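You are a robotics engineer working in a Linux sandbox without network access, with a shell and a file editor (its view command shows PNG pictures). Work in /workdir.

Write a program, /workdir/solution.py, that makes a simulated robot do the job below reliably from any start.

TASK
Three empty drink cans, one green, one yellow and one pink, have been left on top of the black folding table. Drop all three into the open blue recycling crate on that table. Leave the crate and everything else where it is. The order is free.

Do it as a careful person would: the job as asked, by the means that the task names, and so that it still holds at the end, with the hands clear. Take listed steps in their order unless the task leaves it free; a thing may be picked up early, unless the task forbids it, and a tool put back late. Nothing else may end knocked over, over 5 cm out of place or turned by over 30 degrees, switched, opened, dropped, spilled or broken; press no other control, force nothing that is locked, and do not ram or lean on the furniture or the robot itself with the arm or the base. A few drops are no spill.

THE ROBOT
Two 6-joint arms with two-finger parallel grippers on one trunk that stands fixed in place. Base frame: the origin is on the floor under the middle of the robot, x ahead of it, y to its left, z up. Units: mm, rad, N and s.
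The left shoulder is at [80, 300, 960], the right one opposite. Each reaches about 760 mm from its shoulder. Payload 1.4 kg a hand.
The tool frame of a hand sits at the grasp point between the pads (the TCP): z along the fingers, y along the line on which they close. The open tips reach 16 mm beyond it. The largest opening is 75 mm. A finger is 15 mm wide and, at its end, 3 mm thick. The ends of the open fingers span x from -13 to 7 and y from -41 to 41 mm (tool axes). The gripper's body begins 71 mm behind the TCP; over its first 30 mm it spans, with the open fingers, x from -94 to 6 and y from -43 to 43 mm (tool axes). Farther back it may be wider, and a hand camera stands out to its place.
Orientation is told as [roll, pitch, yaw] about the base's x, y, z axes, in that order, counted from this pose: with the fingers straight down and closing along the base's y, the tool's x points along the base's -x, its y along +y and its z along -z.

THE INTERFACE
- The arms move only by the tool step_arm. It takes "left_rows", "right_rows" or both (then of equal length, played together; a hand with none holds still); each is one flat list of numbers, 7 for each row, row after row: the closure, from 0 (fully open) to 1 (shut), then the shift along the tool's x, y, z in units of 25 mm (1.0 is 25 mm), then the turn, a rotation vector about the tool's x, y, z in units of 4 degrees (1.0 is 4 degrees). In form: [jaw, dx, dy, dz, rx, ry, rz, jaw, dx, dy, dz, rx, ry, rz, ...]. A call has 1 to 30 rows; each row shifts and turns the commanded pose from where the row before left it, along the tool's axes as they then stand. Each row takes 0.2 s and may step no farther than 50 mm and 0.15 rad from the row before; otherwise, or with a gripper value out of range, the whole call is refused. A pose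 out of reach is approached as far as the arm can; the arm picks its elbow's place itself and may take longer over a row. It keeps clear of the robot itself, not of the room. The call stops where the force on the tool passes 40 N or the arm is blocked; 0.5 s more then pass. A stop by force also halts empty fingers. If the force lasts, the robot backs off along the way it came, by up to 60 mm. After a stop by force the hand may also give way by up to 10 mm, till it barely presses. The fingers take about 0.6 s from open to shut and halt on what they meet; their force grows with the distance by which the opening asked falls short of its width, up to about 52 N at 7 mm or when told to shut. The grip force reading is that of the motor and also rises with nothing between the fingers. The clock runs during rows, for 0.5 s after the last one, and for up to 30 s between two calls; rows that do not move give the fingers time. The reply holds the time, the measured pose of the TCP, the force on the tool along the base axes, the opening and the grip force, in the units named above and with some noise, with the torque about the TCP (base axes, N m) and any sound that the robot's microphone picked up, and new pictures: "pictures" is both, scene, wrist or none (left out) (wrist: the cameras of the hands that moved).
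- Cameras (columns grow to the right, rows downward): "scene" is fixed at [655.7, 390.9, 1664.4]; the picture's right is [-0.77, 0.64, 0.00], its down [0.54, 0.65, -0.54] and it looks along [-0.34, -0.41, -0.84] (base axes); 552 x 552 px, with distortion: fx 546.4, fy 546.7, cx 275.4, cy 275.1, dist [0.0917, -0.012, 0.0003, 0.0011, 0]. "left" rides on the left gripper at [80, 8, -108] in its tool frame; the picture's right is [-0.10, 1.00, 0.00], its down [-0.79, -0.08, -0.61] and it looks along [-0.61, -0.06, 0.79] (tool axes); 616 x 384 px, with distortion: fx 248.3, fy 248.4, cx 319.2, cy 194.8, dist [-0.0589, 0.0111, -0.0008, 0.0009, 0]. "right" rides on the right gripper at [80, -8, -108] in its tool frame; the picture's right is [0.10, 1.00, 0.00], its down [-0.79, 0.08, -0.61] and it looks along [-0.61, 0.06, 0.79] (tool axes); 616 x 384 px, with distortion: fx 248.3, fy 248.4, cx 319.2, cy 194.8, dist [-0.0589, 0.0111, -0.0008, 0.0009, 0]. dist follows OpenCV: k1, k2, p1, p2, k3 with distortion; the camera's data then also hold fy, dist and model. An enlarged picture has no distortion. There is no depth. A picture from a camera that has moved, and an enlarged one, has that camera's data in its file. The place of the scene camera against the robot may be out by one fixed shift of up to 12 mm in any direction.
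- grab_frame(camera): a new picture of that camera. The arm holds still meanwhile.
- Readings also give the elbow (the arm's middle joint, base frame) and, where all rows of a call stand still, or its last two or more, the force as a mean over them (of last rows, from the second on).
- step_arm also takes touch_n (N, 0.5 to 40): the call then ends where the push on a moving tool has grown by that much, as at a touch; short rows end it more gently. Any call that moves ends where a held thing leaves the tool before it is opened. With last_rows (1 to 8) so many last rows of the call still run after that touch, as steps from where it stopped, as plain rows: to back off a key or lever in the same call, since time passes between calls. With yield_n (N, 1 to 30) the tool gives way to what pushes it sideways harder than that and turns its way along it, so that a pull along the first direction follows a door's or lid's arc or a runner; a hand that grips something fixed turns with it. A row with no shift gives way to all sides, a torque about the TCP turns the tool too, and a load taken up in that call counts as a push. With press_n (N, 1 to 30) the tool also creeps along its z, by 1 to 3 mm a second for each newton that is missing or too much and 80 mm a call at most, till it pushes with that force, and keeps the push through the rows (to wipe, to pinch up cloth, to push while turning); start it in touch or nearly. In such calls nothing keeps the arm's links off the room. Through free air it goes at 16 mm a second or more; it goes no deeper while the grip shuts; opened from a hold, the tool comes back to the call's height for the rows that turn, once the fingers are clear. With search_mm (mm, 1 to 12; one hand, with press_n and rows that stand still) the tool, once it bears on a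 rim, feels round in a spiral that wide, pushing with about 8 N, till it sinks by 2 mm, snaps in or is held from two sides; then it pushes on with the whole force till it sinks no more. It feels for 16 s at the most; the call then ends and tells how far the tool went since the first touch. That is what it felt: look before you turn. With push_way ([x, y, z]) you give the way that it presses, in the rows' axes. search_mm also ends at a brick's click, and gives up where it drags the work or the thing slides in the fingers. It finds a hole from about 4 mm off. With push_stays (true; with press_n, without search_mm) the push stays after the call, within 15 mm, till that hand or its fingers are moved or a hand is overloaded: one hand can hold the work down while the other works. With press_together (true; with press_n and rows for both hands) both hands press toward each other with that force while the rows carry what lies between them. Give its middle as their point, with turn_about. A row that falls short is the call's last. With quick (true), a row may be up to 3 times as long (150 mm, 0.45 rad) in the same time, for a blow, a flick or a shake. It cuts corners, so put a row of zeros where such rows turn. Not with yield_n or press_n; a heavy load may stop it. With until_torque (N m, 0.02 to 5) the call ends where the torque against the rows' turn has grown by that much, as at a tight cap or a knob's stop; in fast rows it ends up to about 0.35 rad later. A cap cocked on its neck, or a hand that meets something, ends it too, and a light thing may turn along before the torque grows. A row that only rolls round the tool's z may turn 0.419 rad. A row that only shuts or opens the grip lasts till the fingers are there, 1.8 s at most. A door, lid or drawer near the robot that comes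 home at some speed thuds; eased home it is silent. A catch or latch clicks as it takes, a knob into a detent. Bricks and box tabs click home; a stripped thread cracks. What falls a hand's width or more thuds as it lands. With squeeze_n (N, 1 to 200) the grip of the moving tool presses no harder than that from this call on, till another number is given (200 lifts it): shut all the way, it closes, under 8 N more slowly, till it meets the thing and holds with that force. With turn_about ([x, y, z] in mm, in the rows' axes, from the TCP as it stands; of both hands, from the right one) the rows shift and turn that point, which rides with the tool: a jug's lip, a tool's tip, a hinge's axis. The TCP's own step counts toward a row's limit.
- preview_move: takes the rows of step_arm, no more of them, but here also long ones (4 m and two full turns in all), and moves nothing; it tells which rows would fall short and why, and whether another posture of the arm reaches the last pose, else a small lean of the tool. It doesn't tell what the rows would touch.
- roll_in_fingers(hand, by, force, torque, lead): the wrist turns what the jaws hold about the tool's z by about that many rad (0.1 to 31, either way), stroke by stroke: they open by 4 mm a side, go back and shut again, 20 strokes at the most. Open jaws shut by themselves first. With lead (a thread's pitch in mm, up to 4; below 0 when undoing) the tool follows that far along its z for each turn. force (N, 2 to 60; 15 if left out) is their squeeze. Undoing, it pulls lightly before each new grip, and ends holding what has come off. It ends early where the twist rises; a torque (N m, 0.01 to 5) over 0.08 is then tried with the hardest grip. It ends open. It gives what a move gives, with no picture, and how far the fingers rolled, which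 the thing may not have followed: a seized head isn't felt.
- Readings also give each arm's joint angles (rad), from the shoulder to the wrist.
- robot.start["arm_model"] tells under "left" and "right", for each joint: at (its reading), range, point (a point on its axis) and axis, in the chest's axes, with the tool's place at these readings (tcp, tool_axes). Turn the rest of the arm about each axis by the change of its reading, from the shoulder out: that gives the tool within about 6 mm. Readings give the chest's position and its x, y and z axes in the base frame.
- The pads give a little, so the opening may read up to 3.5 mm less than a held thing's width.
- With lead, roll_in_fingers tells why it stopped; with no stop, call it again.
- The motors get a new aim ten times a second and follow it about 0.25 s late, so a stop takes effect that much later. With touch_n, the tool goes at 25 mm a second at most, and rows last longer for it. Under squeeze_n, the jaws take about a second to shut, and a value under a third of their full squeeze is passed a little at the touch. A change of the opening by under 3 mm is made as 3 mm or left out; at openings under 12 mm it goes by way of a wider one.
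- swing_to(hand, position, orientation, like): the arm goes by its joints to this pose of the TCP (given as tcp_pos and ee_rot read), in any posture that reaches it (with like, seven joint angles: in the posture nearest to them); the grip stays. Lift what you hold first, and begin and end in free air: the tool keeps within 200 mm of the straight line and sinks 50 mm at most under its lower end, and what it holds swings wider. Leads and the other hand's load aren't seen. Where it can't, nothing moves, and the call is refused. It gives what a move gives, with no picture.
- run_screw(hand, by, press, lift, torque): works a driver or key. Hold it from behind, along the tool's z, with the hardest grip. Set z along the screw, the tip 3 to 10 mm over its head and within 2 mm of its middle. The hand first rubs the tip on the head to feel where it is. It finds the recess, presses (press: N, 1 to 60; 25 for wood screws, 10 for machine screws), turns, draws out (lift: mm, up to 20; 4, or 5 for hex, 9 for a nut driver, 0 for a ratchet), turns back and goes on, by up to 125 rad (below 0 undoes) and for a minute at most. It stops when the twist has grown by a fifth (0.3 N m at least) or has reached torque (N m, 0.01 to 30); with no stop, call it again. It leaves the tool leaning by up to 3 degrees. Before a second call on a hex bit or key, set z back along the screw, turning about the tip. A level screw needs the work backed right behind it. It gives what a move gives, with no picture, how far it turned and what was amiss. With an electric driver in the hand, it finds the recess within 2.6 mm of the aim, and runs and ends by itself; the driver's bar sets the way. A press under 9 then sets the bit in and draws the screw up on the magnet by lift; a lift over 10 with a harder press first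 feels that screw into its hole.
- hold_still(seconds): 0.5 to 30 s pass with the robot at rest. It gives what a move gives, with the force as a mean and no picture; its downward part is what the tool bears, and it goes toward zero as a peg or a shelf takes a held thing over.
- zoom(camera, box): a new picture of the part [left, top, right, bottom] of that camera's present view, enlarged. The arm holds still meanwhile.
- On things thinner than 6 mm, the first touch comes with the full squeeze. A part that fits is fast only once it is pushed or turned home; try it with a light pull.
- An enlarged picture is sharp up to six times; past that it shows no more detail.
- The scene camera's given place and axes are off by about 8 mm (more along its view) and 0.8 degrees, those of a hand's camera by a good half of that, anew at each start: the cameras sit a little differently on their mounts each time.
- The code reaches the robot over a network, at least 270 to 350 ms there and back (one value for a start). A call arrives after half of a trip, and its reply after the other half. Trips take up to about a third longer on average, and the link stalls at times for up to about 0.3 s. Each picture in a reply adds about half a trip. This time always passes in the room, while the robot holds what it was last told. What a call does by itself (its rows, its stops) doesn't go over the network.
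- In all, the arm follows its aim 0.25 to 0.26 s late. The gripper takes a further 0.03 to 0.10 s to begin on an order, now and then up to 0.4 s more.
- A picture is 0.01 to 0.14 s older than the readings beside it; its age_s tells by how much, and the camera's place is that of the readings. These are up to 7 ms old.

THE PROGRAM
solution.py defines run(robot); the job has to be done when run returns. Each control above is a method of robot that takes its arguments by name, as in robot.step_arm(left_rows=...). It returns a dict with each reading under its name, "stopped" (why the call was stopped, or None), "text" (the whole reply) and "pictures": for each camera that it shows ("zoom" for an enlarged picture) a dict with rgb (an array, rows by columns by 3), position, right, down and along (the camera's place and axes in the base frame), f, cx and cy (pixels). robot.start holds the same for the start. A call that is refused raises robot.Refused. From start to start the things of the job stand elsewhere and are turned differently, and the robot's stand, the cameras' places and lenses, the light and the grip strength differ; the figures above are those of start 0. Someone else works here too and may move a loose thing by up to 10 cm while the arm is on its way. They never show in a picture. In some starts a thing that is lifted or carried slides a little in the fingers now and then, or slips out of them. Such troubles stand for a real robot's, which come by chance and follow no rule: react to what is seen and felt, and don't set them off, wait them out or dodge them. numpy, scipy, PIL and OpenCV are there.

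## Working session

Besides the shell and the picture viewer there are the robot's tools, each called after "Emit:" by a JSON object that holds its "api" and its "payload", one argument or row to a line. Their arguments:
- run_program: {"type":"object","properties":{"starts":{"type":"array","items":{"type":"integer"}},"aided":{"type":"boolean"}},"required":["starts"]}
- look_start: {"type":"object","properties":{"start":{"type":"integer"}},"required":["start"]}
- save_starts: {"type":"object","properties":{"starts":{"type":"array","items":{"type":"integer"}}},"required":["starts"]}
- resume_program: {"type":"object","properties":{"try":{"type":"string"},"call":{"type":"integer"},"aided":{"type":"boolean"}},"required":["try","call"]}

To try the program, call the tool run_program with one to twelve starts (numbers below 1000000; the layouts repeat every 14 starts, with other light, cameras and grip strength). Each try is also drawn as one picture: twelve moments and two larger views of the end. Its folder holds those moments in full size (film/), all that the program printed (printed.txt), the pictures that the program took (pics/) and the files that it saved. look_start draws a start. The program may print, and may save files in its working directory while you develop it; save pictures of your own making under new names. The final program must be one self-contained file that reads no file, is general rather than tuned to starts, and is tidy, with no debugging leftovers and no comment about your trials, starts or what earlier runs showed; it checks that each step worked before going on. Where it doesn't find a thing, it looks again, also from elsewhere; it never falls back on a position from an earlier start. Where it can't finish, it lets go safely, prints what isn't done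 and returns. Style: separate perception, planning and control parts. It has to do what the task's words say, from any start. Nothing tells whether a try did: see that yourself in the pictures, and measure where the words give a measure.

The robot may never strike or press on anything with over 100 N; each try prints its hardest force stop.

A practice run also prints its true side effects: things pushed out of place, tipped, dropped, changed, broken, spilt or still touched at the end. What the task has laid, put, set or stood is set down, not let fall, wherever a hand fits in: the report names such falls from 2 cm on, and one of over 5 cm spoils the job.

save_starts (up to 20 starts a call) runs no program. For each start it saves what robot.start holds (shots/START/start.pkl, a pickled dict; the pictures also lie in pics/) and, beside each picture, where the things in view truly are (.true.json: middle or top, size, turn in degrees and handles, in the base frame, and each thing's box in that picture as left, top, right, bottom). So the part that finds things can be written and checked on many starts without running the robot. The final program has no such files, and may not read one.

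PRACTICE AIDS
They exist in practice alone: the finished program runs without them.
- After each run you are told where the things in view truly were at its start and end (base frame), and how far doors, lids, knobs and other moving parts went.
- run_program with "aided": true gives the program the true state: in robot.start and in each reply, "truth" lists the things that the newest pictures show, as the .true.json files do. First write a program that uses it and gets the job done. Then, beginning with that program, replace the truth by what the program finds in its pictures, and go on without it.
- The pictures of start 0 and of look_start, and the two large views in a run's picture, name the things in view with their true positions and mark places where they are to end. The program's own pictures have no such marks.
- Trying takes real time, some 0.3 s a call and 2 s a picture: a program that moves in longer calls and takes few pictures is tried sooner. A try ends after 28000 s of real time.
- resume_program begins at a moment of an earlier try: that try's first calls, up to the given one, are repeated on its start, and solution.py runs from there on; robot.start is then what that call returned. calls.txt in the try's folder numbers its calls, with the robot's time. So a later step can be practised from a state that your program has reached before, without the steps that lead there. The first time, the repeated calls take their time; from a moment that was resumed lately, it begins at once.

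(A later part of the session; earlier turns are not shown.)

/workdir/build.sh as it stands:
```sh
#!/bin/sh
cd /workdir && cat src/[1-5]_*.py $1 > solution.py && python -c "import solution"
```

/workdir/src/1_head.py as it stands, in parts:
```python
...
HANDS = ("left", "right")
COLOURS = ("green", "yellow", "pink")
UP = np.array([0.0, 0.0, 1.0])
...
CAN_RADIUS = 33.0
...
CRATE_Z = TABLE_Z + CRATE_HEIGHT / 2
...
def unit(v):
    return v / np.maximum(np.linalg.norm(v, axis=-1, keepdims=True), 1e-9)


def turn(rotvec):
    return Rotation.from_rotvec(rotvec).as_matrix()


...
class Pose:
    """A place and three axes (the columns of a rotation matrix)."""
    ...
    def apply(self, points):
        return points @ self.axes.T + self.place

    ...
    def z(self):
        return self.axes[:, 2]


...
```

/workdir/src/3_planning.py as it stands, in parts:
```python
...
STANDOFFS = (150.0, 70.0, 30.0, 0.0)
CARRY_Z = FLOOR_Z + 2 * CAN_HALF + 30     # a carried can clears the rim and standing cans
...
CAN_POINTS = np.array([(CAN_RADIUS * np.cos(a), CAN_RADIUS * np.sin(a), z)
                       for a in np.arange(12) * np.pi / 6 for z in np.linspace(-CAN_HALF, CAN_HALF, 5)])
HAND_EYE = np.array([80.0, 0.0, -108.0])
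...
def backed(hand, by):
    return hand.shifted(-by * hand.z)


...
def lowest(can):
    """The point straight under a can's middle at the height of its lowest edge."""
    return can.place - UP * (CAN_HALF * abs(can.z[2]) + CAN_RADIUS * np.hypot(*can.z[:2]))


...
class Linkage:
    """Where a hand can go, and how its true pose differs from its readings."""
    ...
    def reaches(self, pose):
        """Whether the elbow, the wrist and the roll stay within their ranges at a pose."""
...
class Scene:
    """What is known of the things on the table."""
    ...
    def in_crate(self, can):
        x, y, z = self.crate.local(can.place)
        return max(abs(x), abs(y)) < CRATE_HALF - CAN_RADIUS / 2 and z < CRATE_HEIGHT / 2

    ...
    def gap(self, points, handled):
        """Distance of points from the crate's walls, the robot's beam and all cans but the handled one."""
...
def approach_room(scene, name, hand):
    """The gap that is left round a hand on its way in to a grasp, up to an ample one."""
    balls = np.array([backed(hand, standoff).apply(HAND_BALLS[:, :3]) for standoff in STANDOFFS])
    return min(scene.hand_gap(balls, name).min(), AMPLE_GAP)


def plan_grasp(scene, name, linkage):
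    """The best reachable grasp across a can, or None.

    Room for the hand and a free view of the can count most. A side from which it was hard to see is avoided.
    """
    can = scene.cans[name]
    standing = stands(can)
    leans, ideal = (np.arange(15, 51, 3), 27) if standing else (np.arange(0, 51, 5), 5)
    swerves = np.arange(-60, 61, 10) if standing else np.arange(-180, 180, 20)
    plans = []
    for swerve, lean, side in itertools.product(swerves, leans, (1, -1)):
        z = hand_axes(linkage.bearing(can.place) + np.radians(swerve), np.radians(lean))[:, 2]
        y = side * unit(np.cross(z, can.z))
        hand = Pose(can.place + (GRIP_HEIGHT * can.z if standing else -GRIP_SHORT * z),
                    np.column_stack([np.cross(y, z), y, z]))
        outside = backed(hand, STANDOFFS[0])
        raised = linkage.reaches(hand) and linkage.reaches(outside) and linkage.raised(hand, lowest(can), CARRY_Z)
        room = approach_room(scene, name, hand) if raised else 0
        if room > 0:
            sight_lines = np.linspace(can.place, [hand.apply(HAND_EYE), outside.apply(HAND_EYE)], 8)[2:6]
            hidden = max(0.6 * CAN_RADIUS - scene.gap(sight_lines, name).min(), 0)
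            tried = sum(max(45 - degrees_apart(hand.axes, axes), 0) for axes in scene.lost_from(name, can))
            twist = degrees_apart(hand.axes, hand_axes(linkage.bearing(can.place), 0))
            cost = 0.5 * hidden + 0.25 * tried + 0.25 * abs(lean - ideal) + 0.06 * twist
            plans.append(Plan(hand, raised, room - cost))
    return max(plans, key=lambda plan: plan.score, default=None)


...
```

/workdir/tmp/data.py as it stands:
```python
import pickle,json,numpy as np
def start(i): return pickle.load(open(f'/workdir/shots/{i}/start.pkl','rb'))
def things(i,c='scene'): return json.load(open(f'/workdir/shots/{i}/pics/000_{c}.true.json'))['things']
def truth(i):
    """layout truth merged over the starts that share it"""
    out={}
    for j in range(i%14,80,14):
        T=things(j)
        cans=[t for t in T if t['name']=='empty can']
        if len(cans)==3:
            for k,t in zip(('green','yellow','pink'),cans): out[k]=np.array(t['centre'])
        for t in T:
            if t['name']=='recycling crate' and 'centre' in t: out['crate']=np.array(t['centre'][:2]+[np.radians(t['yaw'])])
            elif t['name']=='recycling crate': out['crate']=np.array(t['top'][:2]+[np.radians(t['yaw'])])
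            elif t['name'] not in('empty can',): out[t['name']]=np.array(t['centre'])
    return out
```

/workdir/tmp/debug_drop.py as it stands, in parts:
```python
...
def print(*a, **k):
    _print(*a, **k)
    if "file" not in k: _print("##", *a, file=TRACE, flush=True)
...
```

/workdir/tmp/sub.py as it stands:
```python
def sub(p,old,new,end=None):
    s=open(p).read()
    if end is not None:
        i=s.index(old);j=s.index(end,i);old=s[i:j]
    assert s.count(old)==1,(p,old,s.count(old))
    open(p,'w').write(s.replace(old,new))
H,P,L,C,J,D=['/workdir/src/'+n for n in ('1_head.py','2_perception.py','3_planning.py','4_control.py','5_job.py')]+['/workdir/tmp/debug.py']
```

View /workdir/tmp/o.png

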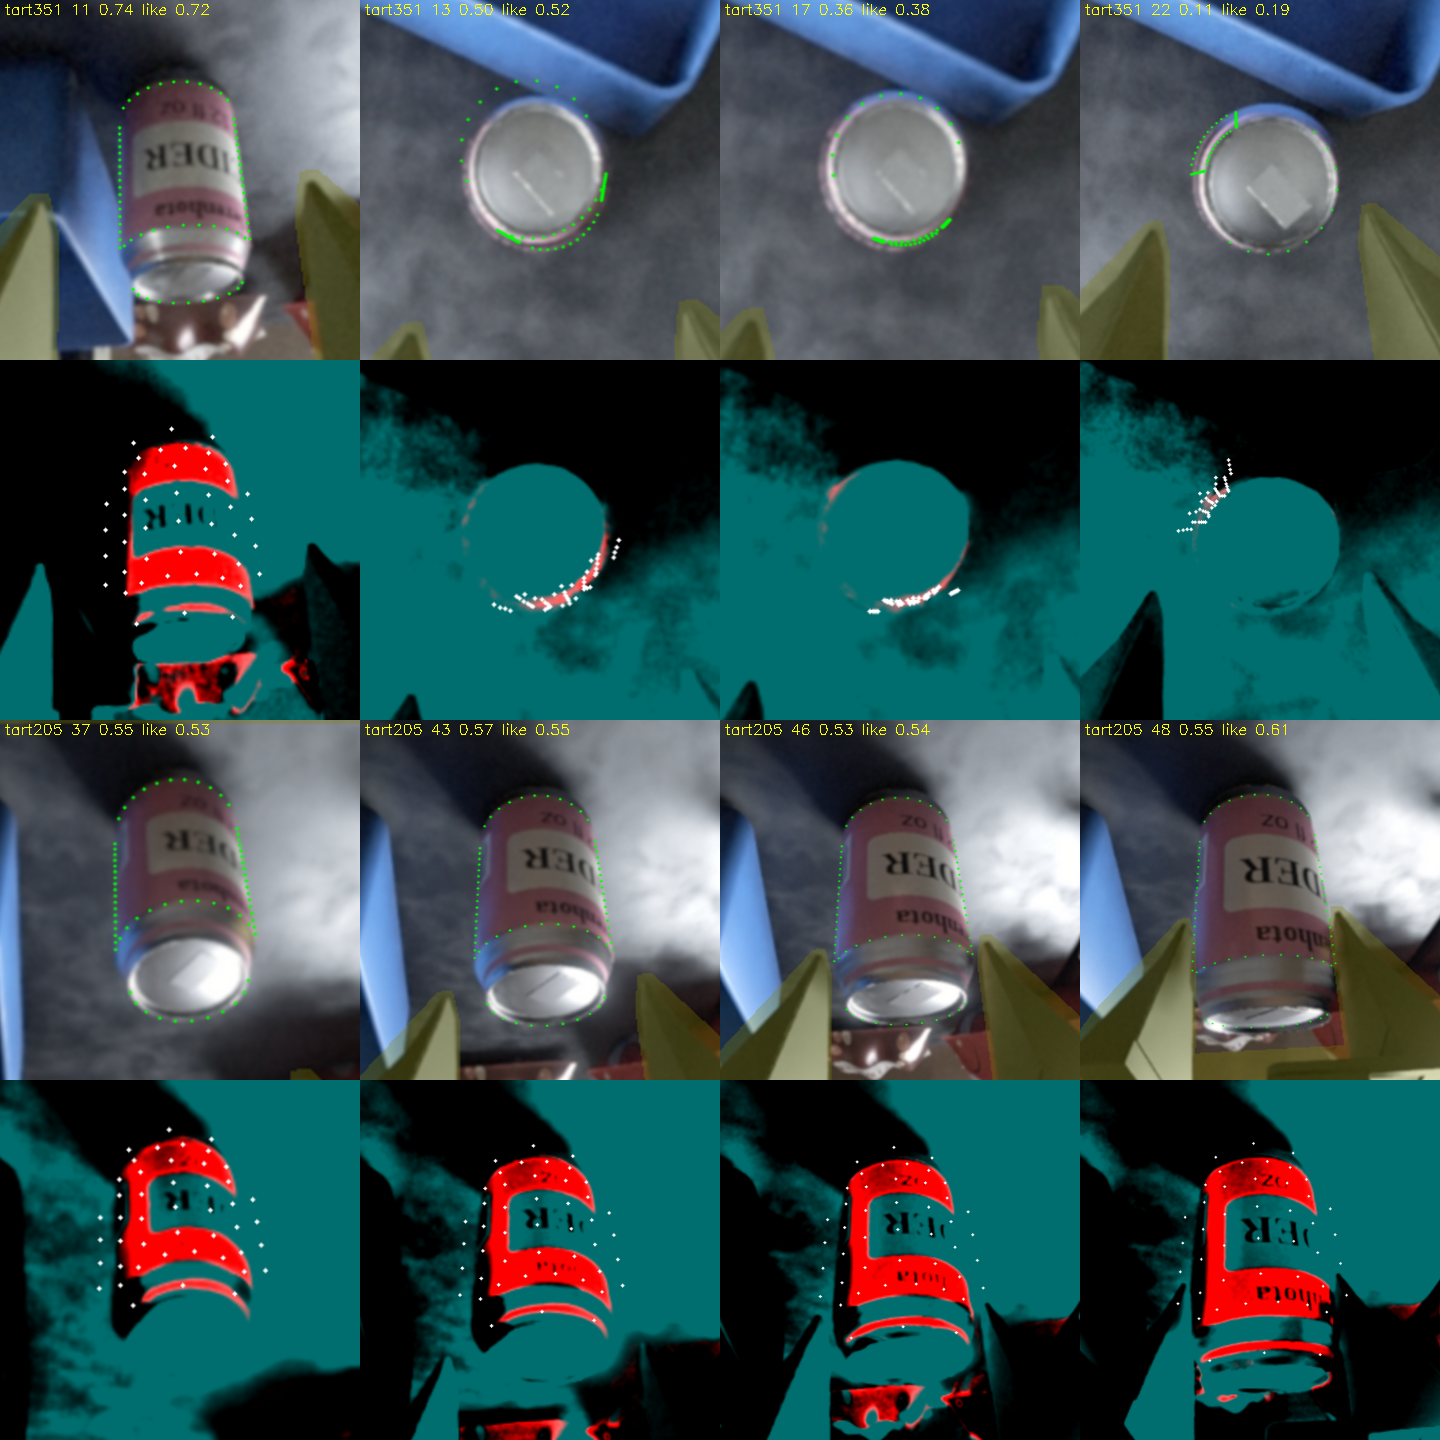

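```bash
cd /workdir && python - <<'EOF'
import sys; sys.path.insert(0,'tmp')
from sub import *
sub(L, '''            sight_lines = np.linspace(can.place, [hand.apply(HAND_EYE), outside.apply(HAND_EYE)], 8)[2:6]
            hidden = max(0.6 * CAN_RADIUS - scene.gap(sight_lines, name).min(), 0)
''', '')
sub(L, '''            cost = 0.5 * hidden + 0.25 * tried + 0.25 * abs(lean - ideal) + 0.06 * twist
''', '''            cost = view_cost(scene, name, hand) + 0.25 * tried + 0.25 * abs(lean - ideal) + 0.06 * twist
''')
sub(L, '''def plan_grasp(scene, name, linkage):''', '''def view_cost(scene, name, hand):
    """How badly the camera sees a can on the way in to a grasp: past other things, or end on without its label."""
    can = scene.cans[name]
    eyes = np.array([backed(hand, standoff).apply(HAND_EYE) for standoff in STANDOFFS])
    hidden = 0.6 * CAN_RADIUS - scene.gap(np.linspace(can.place, eyes, 8)[2:6], name).min()
    end_on = abs(unit(eyes - can.place) @ can.z).max() - 0.86
    return 0.5 * max(hidden, 0) + 250 * max(end_on, 0)


def plan_grasp(scene, name, linkage):''')
sub(L, '''        outside = backed(hand, STANDOFFS[0])
        raised = linkage.reaches(hand) and linkage.reaches(outside) and linkage.raised(hand, lowest(can), CARRY_Z)
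''', '''        reached = linkage.reaches(hand) and linkage.reaches(backed(hand, STANDOFFS[0]))
        raised = reached and linkage.raised(hand, lowest(can), CARRY_Z)
''')
EOF
cd tmp && cat > plan_d.py <<'EOF'
from lg import *
import multiprocessing as mp
def one(seed):
    r=np.random.default_rng(seed);T=layout(seed%14);name=COLOURS[(seed//14)%3]
    sc=Scene(Pose(np.r_[T['crate'][:2],CRATE_Z],turn(UP*T['crate'][2])));sc.cans={n:Pose(T[n],np.eye(3)) for n in COLOURS}
    for _ in range(50):
        a=r.uniform(0,6.3);p=T[name]+r.uniform(40,100)*np.array([np.cos(a),np.sin(a),0])
        if sc.gap(p+CAN_POINTS,name).min()>3 and not sc.in_crate(Pose(p,np.eye(3))) and p[0]>280: break
    sc.cans[name]=Pose(p,np.eye(3))
    if name!='pink':
        o='green' if name=='yellow' else 'yellow'
    ps=[(plan_grasp(sc,name,Linkage(h)),h) for h in HANDS];ps=[x for x in ps if x[0]]
    if not ps: return (seed,name,p,None)
    pl,h=max(ps,key=lambda x:x[0].score)
    eye=backed(pl.hand,0).apply(HAND_EYE)
    return (seed,name,p,dict(h=h,score=pl.score,room=approach_room(sc,name,pl.hand),endon=abs(unit(eye-p)[2]),lean=np.degrees(np.arccos(-pl.hand.z[2])),gap=sc.gap(p+CAN_POINTS,name).min()))
with mp.Pool(2) as P: R=P.map(one,range(420))
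print('none',[(s,n,p.round()) for s,n,p,d in R if d is None])
D=[d for *_,d in R if d]
for k in ('score','room','endon','lean'): print(k,np.percentile([d[k] for d in D],[0,1,3,10,50,90,97,100]).round(2).tolist())
for s,n,p,d in R:
    if d and (d['endon']>.9 or d['room']<4): print(s,n,p,{k:(round(float(v),2) if k!='h' else v) for k,v in d.items()})
EOF
echo OLD; SRC=/workdir/tmp/src_016 python plan_d.py | cut -c1-200 | head -24; echo NEW; python plan_d.py | cut -c1-200
```

```text
OLD
none []
score [-1.89, 4.77, 7.03, 16.39, 20.38, 20.38, 20.38, 20.38]
room [5.42, 14.81, 19.02, 22.0, 22.0, 22.0, 22.0, 22.0]
endon [0.32, 0.41, 0.5, 0.58, 0.58, 0.65, 0.72, 1.0]
lean [15.0, 15.0, 15.0, 27.0, 27.0, 27.0, 33.0, 45.0]
4 green [ 479.6 -248.7  805. ] {'h': 'right', 'score': 14.69, 'room': 22.0, 'endon': 0.99, 'lean': 27.0, 'gap': 17.32}
197 pink [442.4 215.4 801. ] {'h': 'left', 'score': -1.89, 'room': 5.42, 'endon': 0.99, 'lean': 27.0, 'gap': 3.15}
273 yellow [ 604.2 -104.   805. ] {'h': 'right', 'score': 7.83, 'room': 19.04, 'endon': 1.0, 'lean': 42.0, 'gap': 6.57}
278 yellow [ 458.5 -305.6  805. ] {'h': 'right', 'score': 7.51, 'room': 14.81, 'endon': 0.99, 'lean': 27.0, 'gap': 15.5}
295 green [ 409.6 -276.9  805. ] {'h': 'right', 'score': 14.69, 'room': 22.0, 'endon': 0.99, 'lean': 27.0, 'gap': 11.92}
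347 green [ 420.1 -216.1  805. ] {'h': 'right', 'score': 14.16, 'room': 21.47, 'endon': 0.99, 'lean': 27.0, 'gap': 10.12}
370 pink [493.4 184.6 801. ] {'h': 'left', 'score': 1.53, 'room': 8.84, 'endon': 0.99, 'lean': 27.0, 'gap': 5.95}
388 green [ 490.1 -143.4  805. ] {'h': 'right', 'score': 11.77, 'room': 22.0, 'endon': 0.95, 'lean': 15.0, 'gap': 8.56}
400 yellow [ 581.9 -203.1  805. ] {'h': 'right', 'score': 13.38, 'room': 20.69, 'endon': 0.99, 'lean': 27.0, 'gap': 18.8}
403 yellow [ 589.  -216.4  805. ] {'h': 'right', 'score': 5.28, 'room': 12.59, 'endon': 0.99, 'lean': 27.0, 'gap': 4.54}
NEW
none []
score [-3.57, 2.12, 4.26, 15.57, 20.38, 20.38, 20.38, 20.38]
room [0.35, 8.91, 16.21, 21.82, 22.0, 22.0, 22.0, 22.0]
endon [0.32, 0.41, 0.48, 0.58, 0.58, 0.58, 0.69, 0.72]
lean [15.0, 15.0, 18.0, 27.0, 27.0, 27.0, 34.29, 45.0]
197 pink [442.4 215.4 801. ] {'h': 'left', 'score': -3.57, 'room': 0.35, 'endon': 0.58, 'lean': 27.0, 'gap': 3.15}
370 pink [493.4 184.6 801. ] {'h': 'left', 'score': -0.19, 'room': 3.73, 'endon': 0.58, 'lean': 27.0, 'gap': 5.95}
```

```bash
cd /workdir && ./build.sh && rm -f trace.txt && awk 'length > 120 {print FILENAME": "FNR": "length}' solution.py; grep -n "open(\|pickle\|truth\|decoys" solution.py; cp -r src tmp/src_025; diff -r tmp/src_016 src | grep '^>' | wc -l
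```

```text
71
```

Emit:
{"api": "run_program", "payload": {
  "starts": [1000,1001,1002,1003,1004,1005,1006,1007,1008,1009,1010,1011]
}}

```text
start 1000: the program ran to its end; ended at 137 s after 89 calls; force stops 0; side effects: none; picture: runs/025_start1000/film.png
truly, at the start (base frame, mm): empty can middle [501.0, -269.0, 805.0], turned 54.0 degrees; recycling crate top [478.0, 21.0, 744.0], turned 168.0 degrees; empty can middle [609.0, -247.0, 805.0], turned 38.0 degrees; empty can middle [449.0, 262.0, 801.0], turned 138.0 degrees; bunch of bananas middle [470.0, 480.0, 773.0], turned -90.0 degrees; recycling crate middle [478.0, 21.0, 790.0], turned 168.0 degrees; tray middle [523.0, -320.0, 750.0], turned -90.0 degrees
truly, at the end (base frame, mm): empty can middle [402.0, -25.0, 805.0], turned 78.0 degrees; recycling crate top [478.0, 21.0, 744.0], turned 168.0 degrees; empty can middle [510.0, -45.0, 805.0], turned 72.0 degrees; empty can middle [426.0, 92.0, 805.0], turned 93.0 degrees; tray middle [523.0, -320.0, 750.0], turned -90.0 degrees; bunch of bananas middle [470.0, 480.0, 773.0], turned -90.0 degrees; recycling crate middle [478.0, 21.0, 790.0], turned 168.0 degrees
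All three cans are in the crate.

start 1001: the program ran to its end; ended at 135 s after 88 calls; force stops 0; side effects: none; picture: runs/025_start1001/film.png
truly, at the start (base frame, mm): empty can middle [428.0, -271.0, 805.0], turned 93.0 degrees; recycling crate top [507.0, 64.0, 744.0], turned -2.0 degrees; empty can middle [573.0, -187.0, 805.0], turned 34.0 degrees; empty can middle [315.0, 235.0, 801.0], turned 133.0 degrees; bunch of bananas middle [470.0, 480.0, 773.0], turned -90.0 degrees; tray middle [512.0, -320.0, 750.0], turned -90.0 degrees; recycling crate middle [507.0, 64.0, 790.0], turned -2.0 degrees
truly, at the end (base frame, mm): empty can middle [446.0, 7.0, 805.0], turned 129.0 degrees; recycling crate top [507.0, 64.0, 744.0], turned -2.0 degrees; empty can middle [565.0, 4.0, 805.0], turned 57.0 degrees; empty can middle [446.0, 124.0, 805.0], turned 129.0 degrees; tray middle [512.0, -320.0, 750.0], turned -90.0 degrees; bunch of bananas middle [470.0, 480.0, 773.0], turned -90.0 degrees; recycling crate middle [507.0, 64.0, 790.0], turned -2.0 degrees
truly, parts that move: kitchen trash can lid turns from 0 (shut) to 94 (open) degrees: -0 at the start, -0 to -0 on the way, -0 at the end
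All three cans are in the crate.

start 1002: the program ran to its end; ended at 151 s after 89 calls; force stops 0; side effects: none; picture: runs/025_start1002/film.png
truly, at the start (base frame, mm): empty can middle [462.0, -371.0, 805.0], turned 81.0 degrees; recycling crate top [571.0, -26.0, 744.0], turned 100.0 degrees; empty can middle [558.0, -276.0, 805.0], turned 171.0 degrees; empty can middle [367.0, 107.0, 801.0], turned -40.0 degrees; bunch of bananas middle [470.0, 430.0, 773.0], turned -90.0 degrees; tray middle [473.0, -370.0, 750.0], turned -90.0 degrees; recycling crate middle [571.0, -26.0, 790.0], turned 100.0 degrees
truly, at the end (base frame, mm): empty can middle [521.0, -96.0, 805.0], turned 148.0 degrees; empty can middle [630.0, -67.0, 805.0], turned -148.0 degrees; empty can middle [499.0, 30.0, 805.0], turned -44.0 degrees; tray middle [473.0, -370.0, 750.0], turned -90.0 degrees; bunch of bananas middle [470.0, 430.0, 773.0], turned -90.0 degrees
All three cans are in the crate.

start 1003: the program ran to its end; ended at 158 s after 101 calls; force stops 0; side effects: none; picture: runs/025_start1003/film.png
truly, at the start (base frame, mm): empty can middle [392.0, -226.0, 805.0], turned 17.0 degrees; recycling crate top [444.0, 22.0, 744.0], turned 157.0 degrees; empty can middle [515.0, -267.0, 805.0], turned 94.0 degrees; empty can middle [413.0, 266.0, 801.0], turned -138.0 degrees; bunch of bananas middle [470.0, 480.0, 773.0], turned -90.0 degrees; tray middle [430.0, -357.0, 750.0], turned -90.0 degrees; recycling crate middle [444.0, 22.0, 790.0], turned 157.0 degrees
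truly, at the end (base frame, mm): empty can middle [367.0, -7.0, 805.0], turned 33.0 degrees; recycling crate top [444.0, 22.0, 744.0], turned 157.0 degrees; empty can middle [463.0, -55.0, 805.0], turned 149.0 degrees; empty can middle [414.0, 99.0, 805.0], turned 166.0 degrees; tray middle [430.0, -357.0, 750.0], turned -90.0 degrees; bunch of bananas middle [470.0, 480.0, 773.0], turned -90.0 degrees; recycling crate middle [444.0, 22.0, 790.0], turned 157.0 degrees
All three cans are in the crate.

start 1004: the program ran to its end; ended at 150 s after 90 calls; force stops 0; side effects: none; picture: runs/025_start1004/film.png
truly, at the start (base frame, mm): empty can middle [458.0, -229.0, 805.0], turned -52.0 degrees; recycling crate top [560.0, 27.0, 744.0], turned -177.0 degrees; empty can middle [586.0, -226.0, 805.0], turned 67.0 degrees; empty can middle [520.0, 224.0, 801.0], turned 16.0 degrees; bunch of bananas middle [570.0, 430.0, 773.0], turned -90.0 degrees; tray middle [530.0, -335.0, 750.0], turned -90.0 degrees
truly, at the end (base frame, mm): empty can middle [500.0, -25.0, 805.0], turned -9.0 degrees; recycling crate top [560.0, 27.0, 744.0], turned -177.0 degrees; empty can middle [627.0, -24.0, 805.0], turned 102.0 degrees; empty can middle [497.0, 83.0, 805.0], turned -9.0 degrees; tray middle [530.0, -335.0, 750.0], turned -90.0 degrees
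truly, parts that move: kitchen trash can lid turns from 0 (shut) to 94 (open) degrees: -0 at the start, -0 to -0 on the way, -0 at the end
All three cans are in the crate.

start 1005: the program ran to its end; ended at 136 s after 91 calls; force stops 0; side effects: none; picture: runs/025_start1005/film.png
truly, at the start (base frame, mm): empty can middle [435.0, -291.0, 805.0], turned -144.0 degrees; recycling crate top [509.0, -51.0, 744.0], turned 88.0 degrees; empty can middle [547.0, -303.0, 805.0], turned 113.0 degrees; empty can middle [523.0, 197.0, 801.0], turned -1.0 degrees; bunch of bananas middle [520.0, 430.0, 773.0], turned -90.0 degrees; tray middle [480.0, -421.0, 750.0], turned -90.0 degrees
truly, at the end (base frame, mm): empty can middle [449.0, -103.0, 805.0], turned -99.0 degrees; recycling crate top [509.0, -51.0, 744.0], turned 88.0 degrees; empty can middle [570.0, -111.0, 805.0], turned 158.0 degrees; empty can middle [462.0, 7.0, 805.0], turned -25.0 degrees; tray middle [480.0, -421.0, 750.0], turned -90.0 degrees; bunch of bananas middle [520.0, 430.0, 773.0], turned -90.0 degrees
All three cans are in the crate.

start 1006: the program ran to its end; ended at 167 s after 110 calls; force stops 0; side effects: none; picture: runs/025_start1006/film.png
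truly, at the start (base frame, mm): empty can middle [439.0, -383.0, 805.0], turned -112.0 degrees; recycling crate top [416.0, -6.0, 744.0], turned 173.0 degrees; empty can middle [473.0, -260.0, 805.0], turned 156.0 degrees; empty can middle [448.0, 185.0, 801.0], turned -83.0 degrees; tray middle [430.0, -367.0, 750.0], turned -90.0 degrees; bunch of bananas middle [470.0, 480.0, 773.0], turned -90.0 degrees; recycling crate middle [416.0, -6.0, 790.0], turned 173.0 degrees; jar middle [670.0, -347.0, 800.0], turned -90.0 degrees
truly, at the end (base frame, mm): empty can middle [347.0, -57.0, 805.0], turned -97.0 degrees; recycling crate top [416.0, -6.0, 744.0], turned 173.0 degrees; empty can middle [457.0, -81.0, 805.0], turned -173.0 degrees; empty can middle [483.0, 47.0, 805.0], turned -107.0 degrees; tray middle [430.0, -367.0, 750.0], turned -90.0 degrees; bunch of bananas middle [470.0, 480.0, 773.0], turned -90.0 degrees; recycling crate middle [416.0, -6.0, 790.0], turned 173.0 degrees
All three cans are in the crate.

start 1007: the program ran to its end; ended at 156 s after 101 calls; force stops 0; side effects: none; picture: runs/025_start1007/film.png
truly, at the start (base frame, mm): empty can middle [452.0, -275.0, 805.0], turned 70.0 degrees; recycling crate top [533.0, 19.0, 744.0], turned -164.0 degrees; empty can middle [558.0, -273.0, 805.0], turned 140.0 degrees; empty can middle [535.0, 252.0, 801.0], turned 161.0 degrees; tray middle [530.0, -331.0, 750.0], turned -90.0 degrees; bunch of bananas middle [570.0, 430.0, 773.0], turned -90.0 degrees; recycling crate middle [533.0, 19.0, 790.0], turned -164.0 degrees
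truly, at the end (base frame, mm): empty can middle [489.0, -46.0, 805.0], turned 136.0 degrees; empty can middle [613.0, -15.0, 805.0], turned -177.0 degrees; empty can middle [456.0, 54.0, 805.0], turned 135.0 degrees; tray middle [530.0, -331.0, 750.0], turned -90.0 degrees
truly, parts that move: kitchen trash can lid turns from 0 (shut) to 94 (open) degrees: -0 at the start, -0 to -0 on the way, -0 at the end
All three cans are in the crate.

start 1008: the program ran to its end; ended at 144 s after 90 calls; force stops 0; side effects: none; picture: runs/025_start1008/film.png
truly, at the start (base frame, mm): empty can middle [454.0, -212.0, 805.0], turned -13.0 degrees; recycling crate top [511.0, 35.0, 744.0], turned -71.0 degrees; empty can middle [500.0, -311.0, 805.0], turned 115.0 degrees; empty can middle [472.0, 281.0, 801.0], turned -153.0 degrees; tray middle [499.0, -320.0, 750.0], turned -90.0 degrees; bunch of bananas middle [570.0, 480.0, 773.0], turned -90.0 degrees; recycling crate middle [511.0, 35.0, 790.0], turned -71.0 degrees
truly, at the end (base frame, mm): empty can middle [470.0, -36.0, 805.0], turned 14.0 degrees; recycling crate top [511.0, 35.0, 744.0], turned -71.0 degrees; empty can middle [429.0, 72.0, 805.0], turned 100.0 degrees; empty can middle [546.0, 102.0, 805.0], turned -177.0 degrees; tray middle [499.0, -320.0, 750.0], turned -90.0 degrees
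truly, parts that move: kitchen trash can lid turns from 0 (shut) to 94 (open) degrees: -0 at the start, -0 to -0 on the way, -0 at the end
All three cans are in the crate.

start 1009: the program ran to its end; ended at 133 s after 82 calls; force stops 0; side effects: none; picture: runs/025_start1009/film.png
truly, at the start (base frame, mm): empty can middle [382.0, -311.0, 805.0], turned 4.0 degrees; recycling crate top [483.0, 44.0, 744.0], turned 169.0 degrees; empty can middle [409.0, -199.0, 805.0], turned -79.0 degrees; empty can middle [362.0, 249.0, 801.0], turned -120.0 degrees; tray middle [385.0, -320.0, 750.0], turned -90.0 degrees; bunch of bananas middle [470.0, 480.0, 773.0], turned -90.0 degrees; recycling crate middle [483.0, 44.0, 790.0], turned 169.0 degrees; jar middle [625.0, -300.0, 800.0], turned -90.0 degrees
truly, at the end (base frame, mm): empty can middle [409.0, -8.0, 805.0], turned 53.0 degrees; empty can middle [522.0, -18.0, 805.0], turned -54.0 degrees; empty can middle [432.0, 112.0, 805.0], turned -144.0 degrees; tray middle [385.0, -320.0, 750.0], turned -90.0 degrees; bunch of bananas middle [470.0, 480.0, 773.0], turned -90.0 degrees; recycling crate middle [483.0, 44.0, 790.0], turned 169.0 degrees
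truly, parts that move: kitchen trash can lid turns from 0 (shut) to 94 (open) degrees: -0 at the start, -0 to -0 on the way, -0 at the end
All three cans are in the crate.

start 1010: the program ran to its end; ended at 144 s after 87 calls; force stops 0; side effects: none; picture: runs/025_start1010/film.png
truly, at the start (base frame, mm): empty can middle [359.0, -332.0, 805.0], turned -154.0 degrees; recycling crate top [510.0, 6.0, 744.0], turned 174.0 degrees; empty can middle [527.0, -255.0, 805.0], turned -121.0 degrees; empty can middle [377.0, 206.0, 801.0], turned -76.0 degrees; tray middle [441.0, -370.0, 750.0], turned -90.0 degrees; bunch of bananas middle [520.0, 430.0, 773.0], turned -90.0 degrees; recycling crate middle [510.0, 6.0, 790.0], turned 174.0 degrees
truly, at the end (base frame, mm): empty can middle [442.0, -38.0, 805.0], turned -126.0 degrees; recycling crate top [510.0, 6.0, 744.0], turned 174.0 degrees; empty can middle [560.0, -61.0, 805.0], turned -92.0 degrees; empty can middle [453.0, 67.0, 805.0], turned -109.0 degrees; tray middle [441.0, -370.0, 750.0], turned -90.0 degrees; bunch of bananas middle [520.0, 430.0, 773.0], turned -90.0 degrees
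truly, parts that move: kitchen trash can lid turns from 0 (shut) to 94 (open) degrees: -0 at the start, -0 to -0 on the way, -0 at the end
All three cans are in the crate.

start 1011: the program ran to its end; ended at 135 s after 84 calls; force stops 0; side effects: none; picture: runs/025_start1011/film.png
truly, at the start (base frame, mm): empty can middle [399.0, -209.0, 805.0], turned -82.0 degrees; recycling crate top [480.0, 71.0, 744.0], turned 84.0 degrees; empty can middle [564.0, -190.0, 805.0], turned 35.0 degrees; empty can middle [460.0, 281.0, 801.0], turned 148.0 degrees; recycling crate middle [480.0, 71.0, 790.0], turned 84.0 degrees; tray middle [480.0, -270.0, 750.0], turned -90.0 degrees
truly, at the end (base frame, mm): empty can middle [426.0, 25.0, 805.0], turned -69.0 degrees; recycling crate top [480.0, 71.0, 744.0], turned 84.0 degrees; empty can middle [533.0, 6.0, 805.0], turned 48.0 degrees; empty can middle [425.0, 136.0, 805.0], turned 100.0 degrees; tray middle [480.0, -270.0, 750.0], turned -90.0 degrees; recycling crate middle [480.0, 71.0, 790.0], turned 84.0 degrees
truly, parts that move: kitchen trash can lid turns from 0 (shut) to 94 (open) degrees: -0 at the start, -0 to -0 on the way, -0 at the end
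All three cans are in the crate.
```

Emit:
{"api": "run_program", "payload": {
  "starts": [1012,1013,1014,1015,1016,1017,1018,1019,1020,1021,1022,1023]
}}

```text
start 1012: the program ran to its end; ended at 141 s after 83 calls; force stops 0; side effects: none; picture: runs/026_start1012/film.png
truly, at the start (base frame, mm): empty can middle [413.0, -225.0, 805.0], turned 41.0 degrees; recycling crate top [523.0, 77.0, 744.0], turned -178.0 degrees; empty can middle [481.0, -332.0, 805.0], turned -56.0 degrees; empty can middle [337.0, 209.0, 801.0], turned 93.0 degrees; bunch of bananas middle [470.0, 480.0, 773.0], turned -90.0 degrees; tray middle [481.0, -320.0, 750.0], turned -90.0 degrees; recycling crate middle [523.0, 77.0, 790.0], turned -178.0 degrees
truly, at the end (base frame, mm): empty can middle [454.0, 12.0, 805.0], turned 96.0 degrees; recycling crate top [523.0, 77.0, 744.0], turned -178.0 degrees; empty can middle [576.0, 44.0, 805.0], turned -9.0 degrees; empty can middle [462.0, 137.0, 805.0], turned 70.0 degrees; tray middle [481.0, -320.0, 750.0], turned -90.0 degrees; bunch of bananas middle [470.0, 480.0, 773.0], turned -90.0 degrees; recycling crate middle [523.0, 77.0, 790.0], turned -178.0 degrees
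truly, parts that move: kitchen trash can lid turns from 0 (shut) to 94 (open) degrees: -0 at the start, -0 to -0 on the way, -0 at the end
All three cans are in the crate.

start 1013: the program ran to its end; ended at 165 s after 99 calls; force stops 0; side effects: none; picture: runs/026_start1013/film.png
truly, at the start (base frame, mm): empty can middle [490.0, -320.0, 805.0], turned 133.0 degrees; recycling crate top [571.0, -41.0, 744.0], turned -82.0 degrees; empty can middle [631.0, -293.0, 805.0], turned 131.0 degrees; empty can middle [437.0, 156.0, 801.0], turned -176.0 degrees; bunch of bananas middle [520.0, 430.0, 773.0], turned -90.0 degrees
truly, at the end (base frame, mm): empty can middle [524.0, -105.0, 805.0], turned 177.0 degrees; recycling crate top [571.0, -41.0, 744.0], turned -82.0 degrees; empty can middle [650.0, -72.0, 805.0], turned 179.0 degrees; empty can middle [499.0, 16.0, 805.0], turned -167.0 degrees; bunch of bananas middle [520.0, 430.0, 773.0], turned -90.0 degrees
All three cans are in the crate.

start 1014: the program ran to its end; ended at 153 s after 96 calls; force stops 0; side effects: none; picture: runs/026_start1014/film.png
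truly, at the start (base frame, mm): empty can middle [501.0, -269.0, 805.0], turned 54.0 degrees; recycling crate top [478.0, 21.0, 744.0], turned 168.0 degrees; empty can middle [609.0, -247.0, 805.0], turned 38.0 degrees; empty can middle [449.0, 262.0, 801.0], turned 138.0 degrees; recycling crate middle [478.0, 21.0, 790.0], turned 168.0 degrees; tray middle [523.0, -320.0, 750.0], turned -90.0 degrees
truly, at the end (base frame, mm): empty can middle [412.0, -21.0, 805.0], turned 93.0 degrees; recycling crate top [478.0, 21.0, 744.0], turned 168.0 degrees; empty can middle [524.0, -49.0, 805.0], turned 54.0 degrees; empty can middle [436.0, 73.0, 805.0], turned 110.0 degrees; bunch of bananas middle [470.0, 480.0, 773.0], turned -90.0 degrees; tray middle [523.0, -320.0, 750.0], turned -90.0 degrees; recycling crate middle [478.0, 21.0, 790.0], turned 168.0 degrees
All three cans are in the crate.

start 1015: the program ran to its end; ended at 146 s after 87 calls; force stops 0; side effects: none; picture: runs/026_start1015/film.png
truly, at the start (base frame, mm): empty can middle [428.0, -271.0, 805.0], turned 94.0 degrees; recycling crate top [507.0, 64.0, 744.0], turned -2.0 degrees; empty can middle [573.0, -187.0, 805.0], turned 34.0 degrees; empty can middle [315.0, 235.0, 801.0], turned 133.0 degrees; recycling crate middle [507.0, 64.0, 790.0], turned -2.0 degrees; tray middle [512.0, -320.0, 750.0], turned -90.0 degrees
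truly, at the end (base frame, mm): empty can middle [440.0, 3.0, 805.0], turned 127.0 degrees; recycling crate top [507.0, 64.0, 744.0], turned -2.0 degrees; empty can middle [563.0, 1.0, 805.0], turned 62.0 degrees; empty can middle [457.0, 113.0, 805.0], turned 136.0 degrees; tray middle [512.0, -320.0, 750.0], turned -90.0 degrees; bunch of bananas middle [470.0, 480.0, 773.0], turned -90.0 degrees; recycling crate middle [507.0, 64.0, 790.0], turned -2.0 degrees
truly, parts that move: kitchen trash can lid turns from 0 (shut) to 94 (open) degrees: -0 at the start, -0 to -0 on the way, -0 at the end
All three cans are in the crate.

start 1016: the program ran to its end; ended at 156 s after 91 calls; force stops 0; side effects: none; picture: runs/026_start1016/film.png
truly, at the start (base frame, mm): empty can middle [462.0, -371.0, 805.0], turned 81.0 degrees; recycling crate top [571.0, -26.0, 744.0], turned 100.0 degrees; empty can middle [558.0, -276.0, 805.0], turned 171.0 degrees; empty can middle [367.0, 107.0, 801.0], turned -40.0 degrees; bunch of bananas middle [470.0, 430.0, 773.0], turned -90.0 degrees; tray middle [473.0, -370.0, 750.0], turned -90.0 degrees
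truly, at the end (base frame, mm): empty can middle [518.0, -85.0, 805.0], turned 125.0 degrees; recycling crate top [571.0, -26.0, 744.0], turned 100.0 degrees; empty can middle [619.0, -64.0, 805.0], turned -150.0 degrees; empty can middle [500.0, 24.0, 805.0], turned -53.0 degrees; tray middle [473.0, -370.0, 750.0], turned -90.0 degrees; bunch of bananas middle [470.0, 430.0, 773.0], turned -90.0 degrees
All three cans are in the crate.

start 1017: the program ran to its end; ended at 148 s after 91 calls; force stops 0; side effects: none; picture: runs/026_start1017/film.png
truly, at the start (base frame, mm): empty can middle [392.0, -226.0, 805.0], turned 17.0 degrees; recycling crate top [444.0, 22.0, 744.0], turned 157.0 degrees; empty can middle [515.0, -267.0, 805.0], turned 94.0 degrees; empty can middle [413.0, 266.0, 801.0], turned -138.0 degrees; bunch of bananas middle [470.0, 480.0, 773.0], turned -90.0 degrees; tray middle [430.0, -357.0, 750.0], turned -90.0 degrees; recycling crate middle [444.0, 22.0, 790.0], turned 157.0 degrees
truly, at the end (base frame, mm): empty can middle [477.0, -37.0, 805.0], turned 51.0 degrees; recycling crate top [444.0, 22.0, 744.0], turned 157.0 degrees; empty can middle [361.0, -8.0, 805.0], turned 142.0 degrees; empty can middle [416.0, 95.0, 805.0], turned 159.0 degrees; tray middle [430.0, -357.0, 750.0], turned -90.0 degrees; bunch of bananas middle [470.0, 480.0, 773.0], turned -90.0 degrees; recycling crate middle [444.0, 22.0, 790.0], turned 157.0 degrees
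truly, parts that move: kitchen trash can lid turns from 0 (shut) to 94 (open) degrees: -0 at the start, -0 to -0 on the way, -0 at the end
All three cans are in the crate.

start 1018: the program ran to its end; ended at 145 s after 89 calls; force stops 0; side effects: none; picture: runs/026_start1018/film.png
truly, at the start (base frame, mm): empty can middle [458.0, -229.0, 805.0], turned -52.0 degrees; recycling crate top [560.0, 27.0, 744.0], turned -177.0 degrees; empty can middle [586.0, -226.0, 805.0], turned 67.0 degrees; empty can middle [520.0, 224.0, 801.0], turned 16.0 degrees; bunch of bananas middle [570.0, 430.0, 773.0], turned -90.0 degrees; tray middle [530.0, -335.0, 750.0], turned -90.0 degrees
truly, at the end (base frame, mm): empty can middle [495.0, -35.0, 805.0], turned -13.0 degrees; recycling crate top [560.0, 27.0, 744.0], turned -177.0 degrees; empty can middle [633.0, -22.0, 805.0], turned 90.0 degrees; empty can middle [495.0, 83.0, 805.0], turned -22.0 degrees; tray middle [530.0, -335.0, 750.0], turned -90.0 degrees
truly, parts that move: kitchen trash can lid turns from 0 (shut) to 94 (open) degrees: -0 at the start, -0 to -0 on the way, -0 at the end
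All three cans are in the crate.

start 1019: the program ran to its end; ended at 157 s after 98 calls; force stops 0; side effects: none; picture: runs/026_start1019/film.png
truly, at the start (base frame, mm): empty can middle [435.0, -291.0, 805.0], turned -144.0 degrees; recycling crate top [509.0, -51.0, 744.0], turned 88.0 degrees; empty can middle [547.0, -303.0, 805.0], turned 113.0 degrees; empty can middle [523.0, 197.0, 801.0], turned -1.0 degrees; bunch of bananas middle [520.0, 430.0, 773.0], turned -90.0 degrees; recycling crate middle [509.0, -51.0, 790.0], turned 88.0 degrees; tray middle [480.0, -421.0, 750.0], turned -90.0 degrees
truly, at the end (base frame, mm): empty can middle [453.0, -105.0, 805.0], turned -108.0 degrees; recycling crate top [509.0, -51.0, 744.0], turned 88.0 degrees; empty can middle [564.0, -112.0, 805.0], turned 132.0 degrees; empty can middle [452.0, 1.0, 805.0], turned -29.0 degrees; tray middle [480.0, -421.0, 750.0], turned -90.0 degrees; bunch of bananas middle [520.0, 430.0, 773.0], turned -90.0 degrees
All three cans are in the crate.

start 1020: the program ran to its end; ended at 151 s after 89 calls; force stops 0; side effects: none; picture: runs/026_start1020/film.png
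truly, at the start (base frame, mm): empty can middle [439.0, -383.0, 805.0], turned -112.0 degrees; recycling crate top [416.0, -6.0, 744.0], turned 173.0 degrees; empty can middle [473.0, -260.0, 805.0], turned 156.0 degrees; empty can middle [448.0, 185.0, 801.0], turned -83.0 degrees; bunch of bananas middle [470.0, 480.0, 773.0], turned -90.0 degrees; tray middle [430.0, -367.0, 750.0], turned -90.0 degrees; recycling crate middle [416.0, -6.0, 790.0], turned 173.0 degrees
truly, at the end (base frame, mm): empty can middle [348.0, -53.0, 805.0], turned -72.0 degrees; recycling crate top [416.0, -6.0, 744.0], turned 173.0 degrees; empty can middle [458.0, -65.0, 805.0], turned -165.0 degrees; empty can middle [366.0, 57.0, 805.0], turned -126.0 degrees; tray middle [430.0, -367.0, 750.0], turned -90.0 degrees; bunch of bananas middle [470.0, 480.0, 773.0], turned -90.0 degrees; recycling crate middle [416.0, -6.0, 790.0], turned 173.0 degrees
All three cans are in the crate.

start 1021: the program ran to its end; ended at 151 s after 95 calls; force stops 0; side effects: none; picture: runs/026_start1021/film.png
truly, at the start (base frame, mm): empty can middle [452.0, -275.0, 805.0], turned 70.0 degrees; recycling crate top [533.0, 19.0, 744.0], turned -164.0 degrees; empty can middle [558.0, -273.0, 805.0], turned 140.0 degrees; empty can middle [535.0, 252.0, 801.0], turned 161.0 degrees; bunch of bananas middle [570.0, 430.0, 773.0], turned -90.0 degrees; tray middle [530.0, -331.0, 750.0], turned -90.0 degrees; recycling crate middle [533.0, 19.0, 790.0], turned -164.0 degrees
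truly, at the end (base frame, mm): empty can middle [487.0, -52.0, 805.0], turned 130.0 degrees; recycling crate top [533.0, 19.0, 744.0], turned -164.0 degrees; empty can middle [591.0, -13.0, 805.0], turned 169.0 degrees; empty can middle [463.0, 57.0, 805.0], turned 131.0 degrees; tray middle [530.0, -331.0, 750.0], turned -90.0 degrees
truly, parts that move: kitchen trash can lid turns from 0 (shut) to 94 (open) degrees: -0 at the start, -0 to -0 on the way, -0 at the end
All three cans are in the crate.

start 1022: the program ran to its end; ended at 156 s after 92 calls; force stops 0; side effects: none; picture: runs/026_start1022/film.png
truly, at the start (base frame, mm): empty can middle [454.0, -212.0, 805.0], turned -13.0 degrees; recycling crate top [511.0, 35.0, 744.0], turned -71.0 degrees; empty can middle [500.0, -311.0, 805.0], turned 115.0 degrees; empty can middle [472.0, 281.0, 801.0], turned -153.0 degrees; tray middle [499.0, -320.0, 750.0], turned -90.0 degrees; bunch of bananas middle [570.0, 480.0, 773.0], turned -90.0 degrees; recycling crate middle [511.0, 35.0, 790.0], turned -71.0 degrees
truly, at the end (base frame, mm): empty can middle [467.0, -37.0, 805.0], turned 14.0 degrees; recycling crate top [511.0, 35.0, 744.0], turned -71.0 degrees; empty can middle [589.0, -1.0, 805.0], turned 162.0 degrees; empty can middle [428.0, 76.0, 805.0], turned 180.0 degrees; tray middle [499.0, -320.0, 750.0], turned -90.0 degrees
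truly, parts that move: kitchen trash can lid turns from 0 (shut) to 94 (open) degrees: -0 at the start, -0 to -0 on the way, -0 at the end
All three cans are in the crate.

start 1023: the program ran to its end; ended at 145 s after 89 calls; force stops 0; side effects: none; picture: runs/026_start1023/film.png
truly, at the start (base frame, mm): empty can middle [382.0, -311.0, 805.0], turned 4.0 degrees; recycling crate top [483.0, 44.0, 744.0], turned 169.0 degrees; empty can middle [409.0, -199.0, 805.0], turned -79.0 degrees; empty can middle [362.0, 249.0, 801.0], turned -120.0 degrees; tray middle [385.0, -320.0, 750.0], turned -90.0 degrees; recycling crate middle [483.0, 44.0, 790.0], turned 169.0 degrees; jar middle [625.0, -300.0, 800.0], turned -90.0 degrees
truly, at the end (base frame, mm): empty can middle [532.0, -8.0, 805.0], turned 52.0 degrees; recycling crate top [483.0, 44.0, 744.0], turned 169.0 degrees; empty can middle [425.0, 5.0, 805.0], turned -53.0 degrees; empty can middle [446.0, 96.0, 805.0], turned -148.0 degrees; tray middle [385.0, -320.0, 750.0], turned -90.0 degrees; bunch of bananas middle [470.0, 480.0, 773.0], turned -90.0 degrees; recycling crate middle [483.0, 44.0, 790.0], turned 169.0 degrees
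truly, parts that move: kitchen trash can lid turns from 0 (shut) to 94 (open) degrees: -0 at the start, -0 to -0 on the way, -0 at the end
All three cans are in the crate.
```

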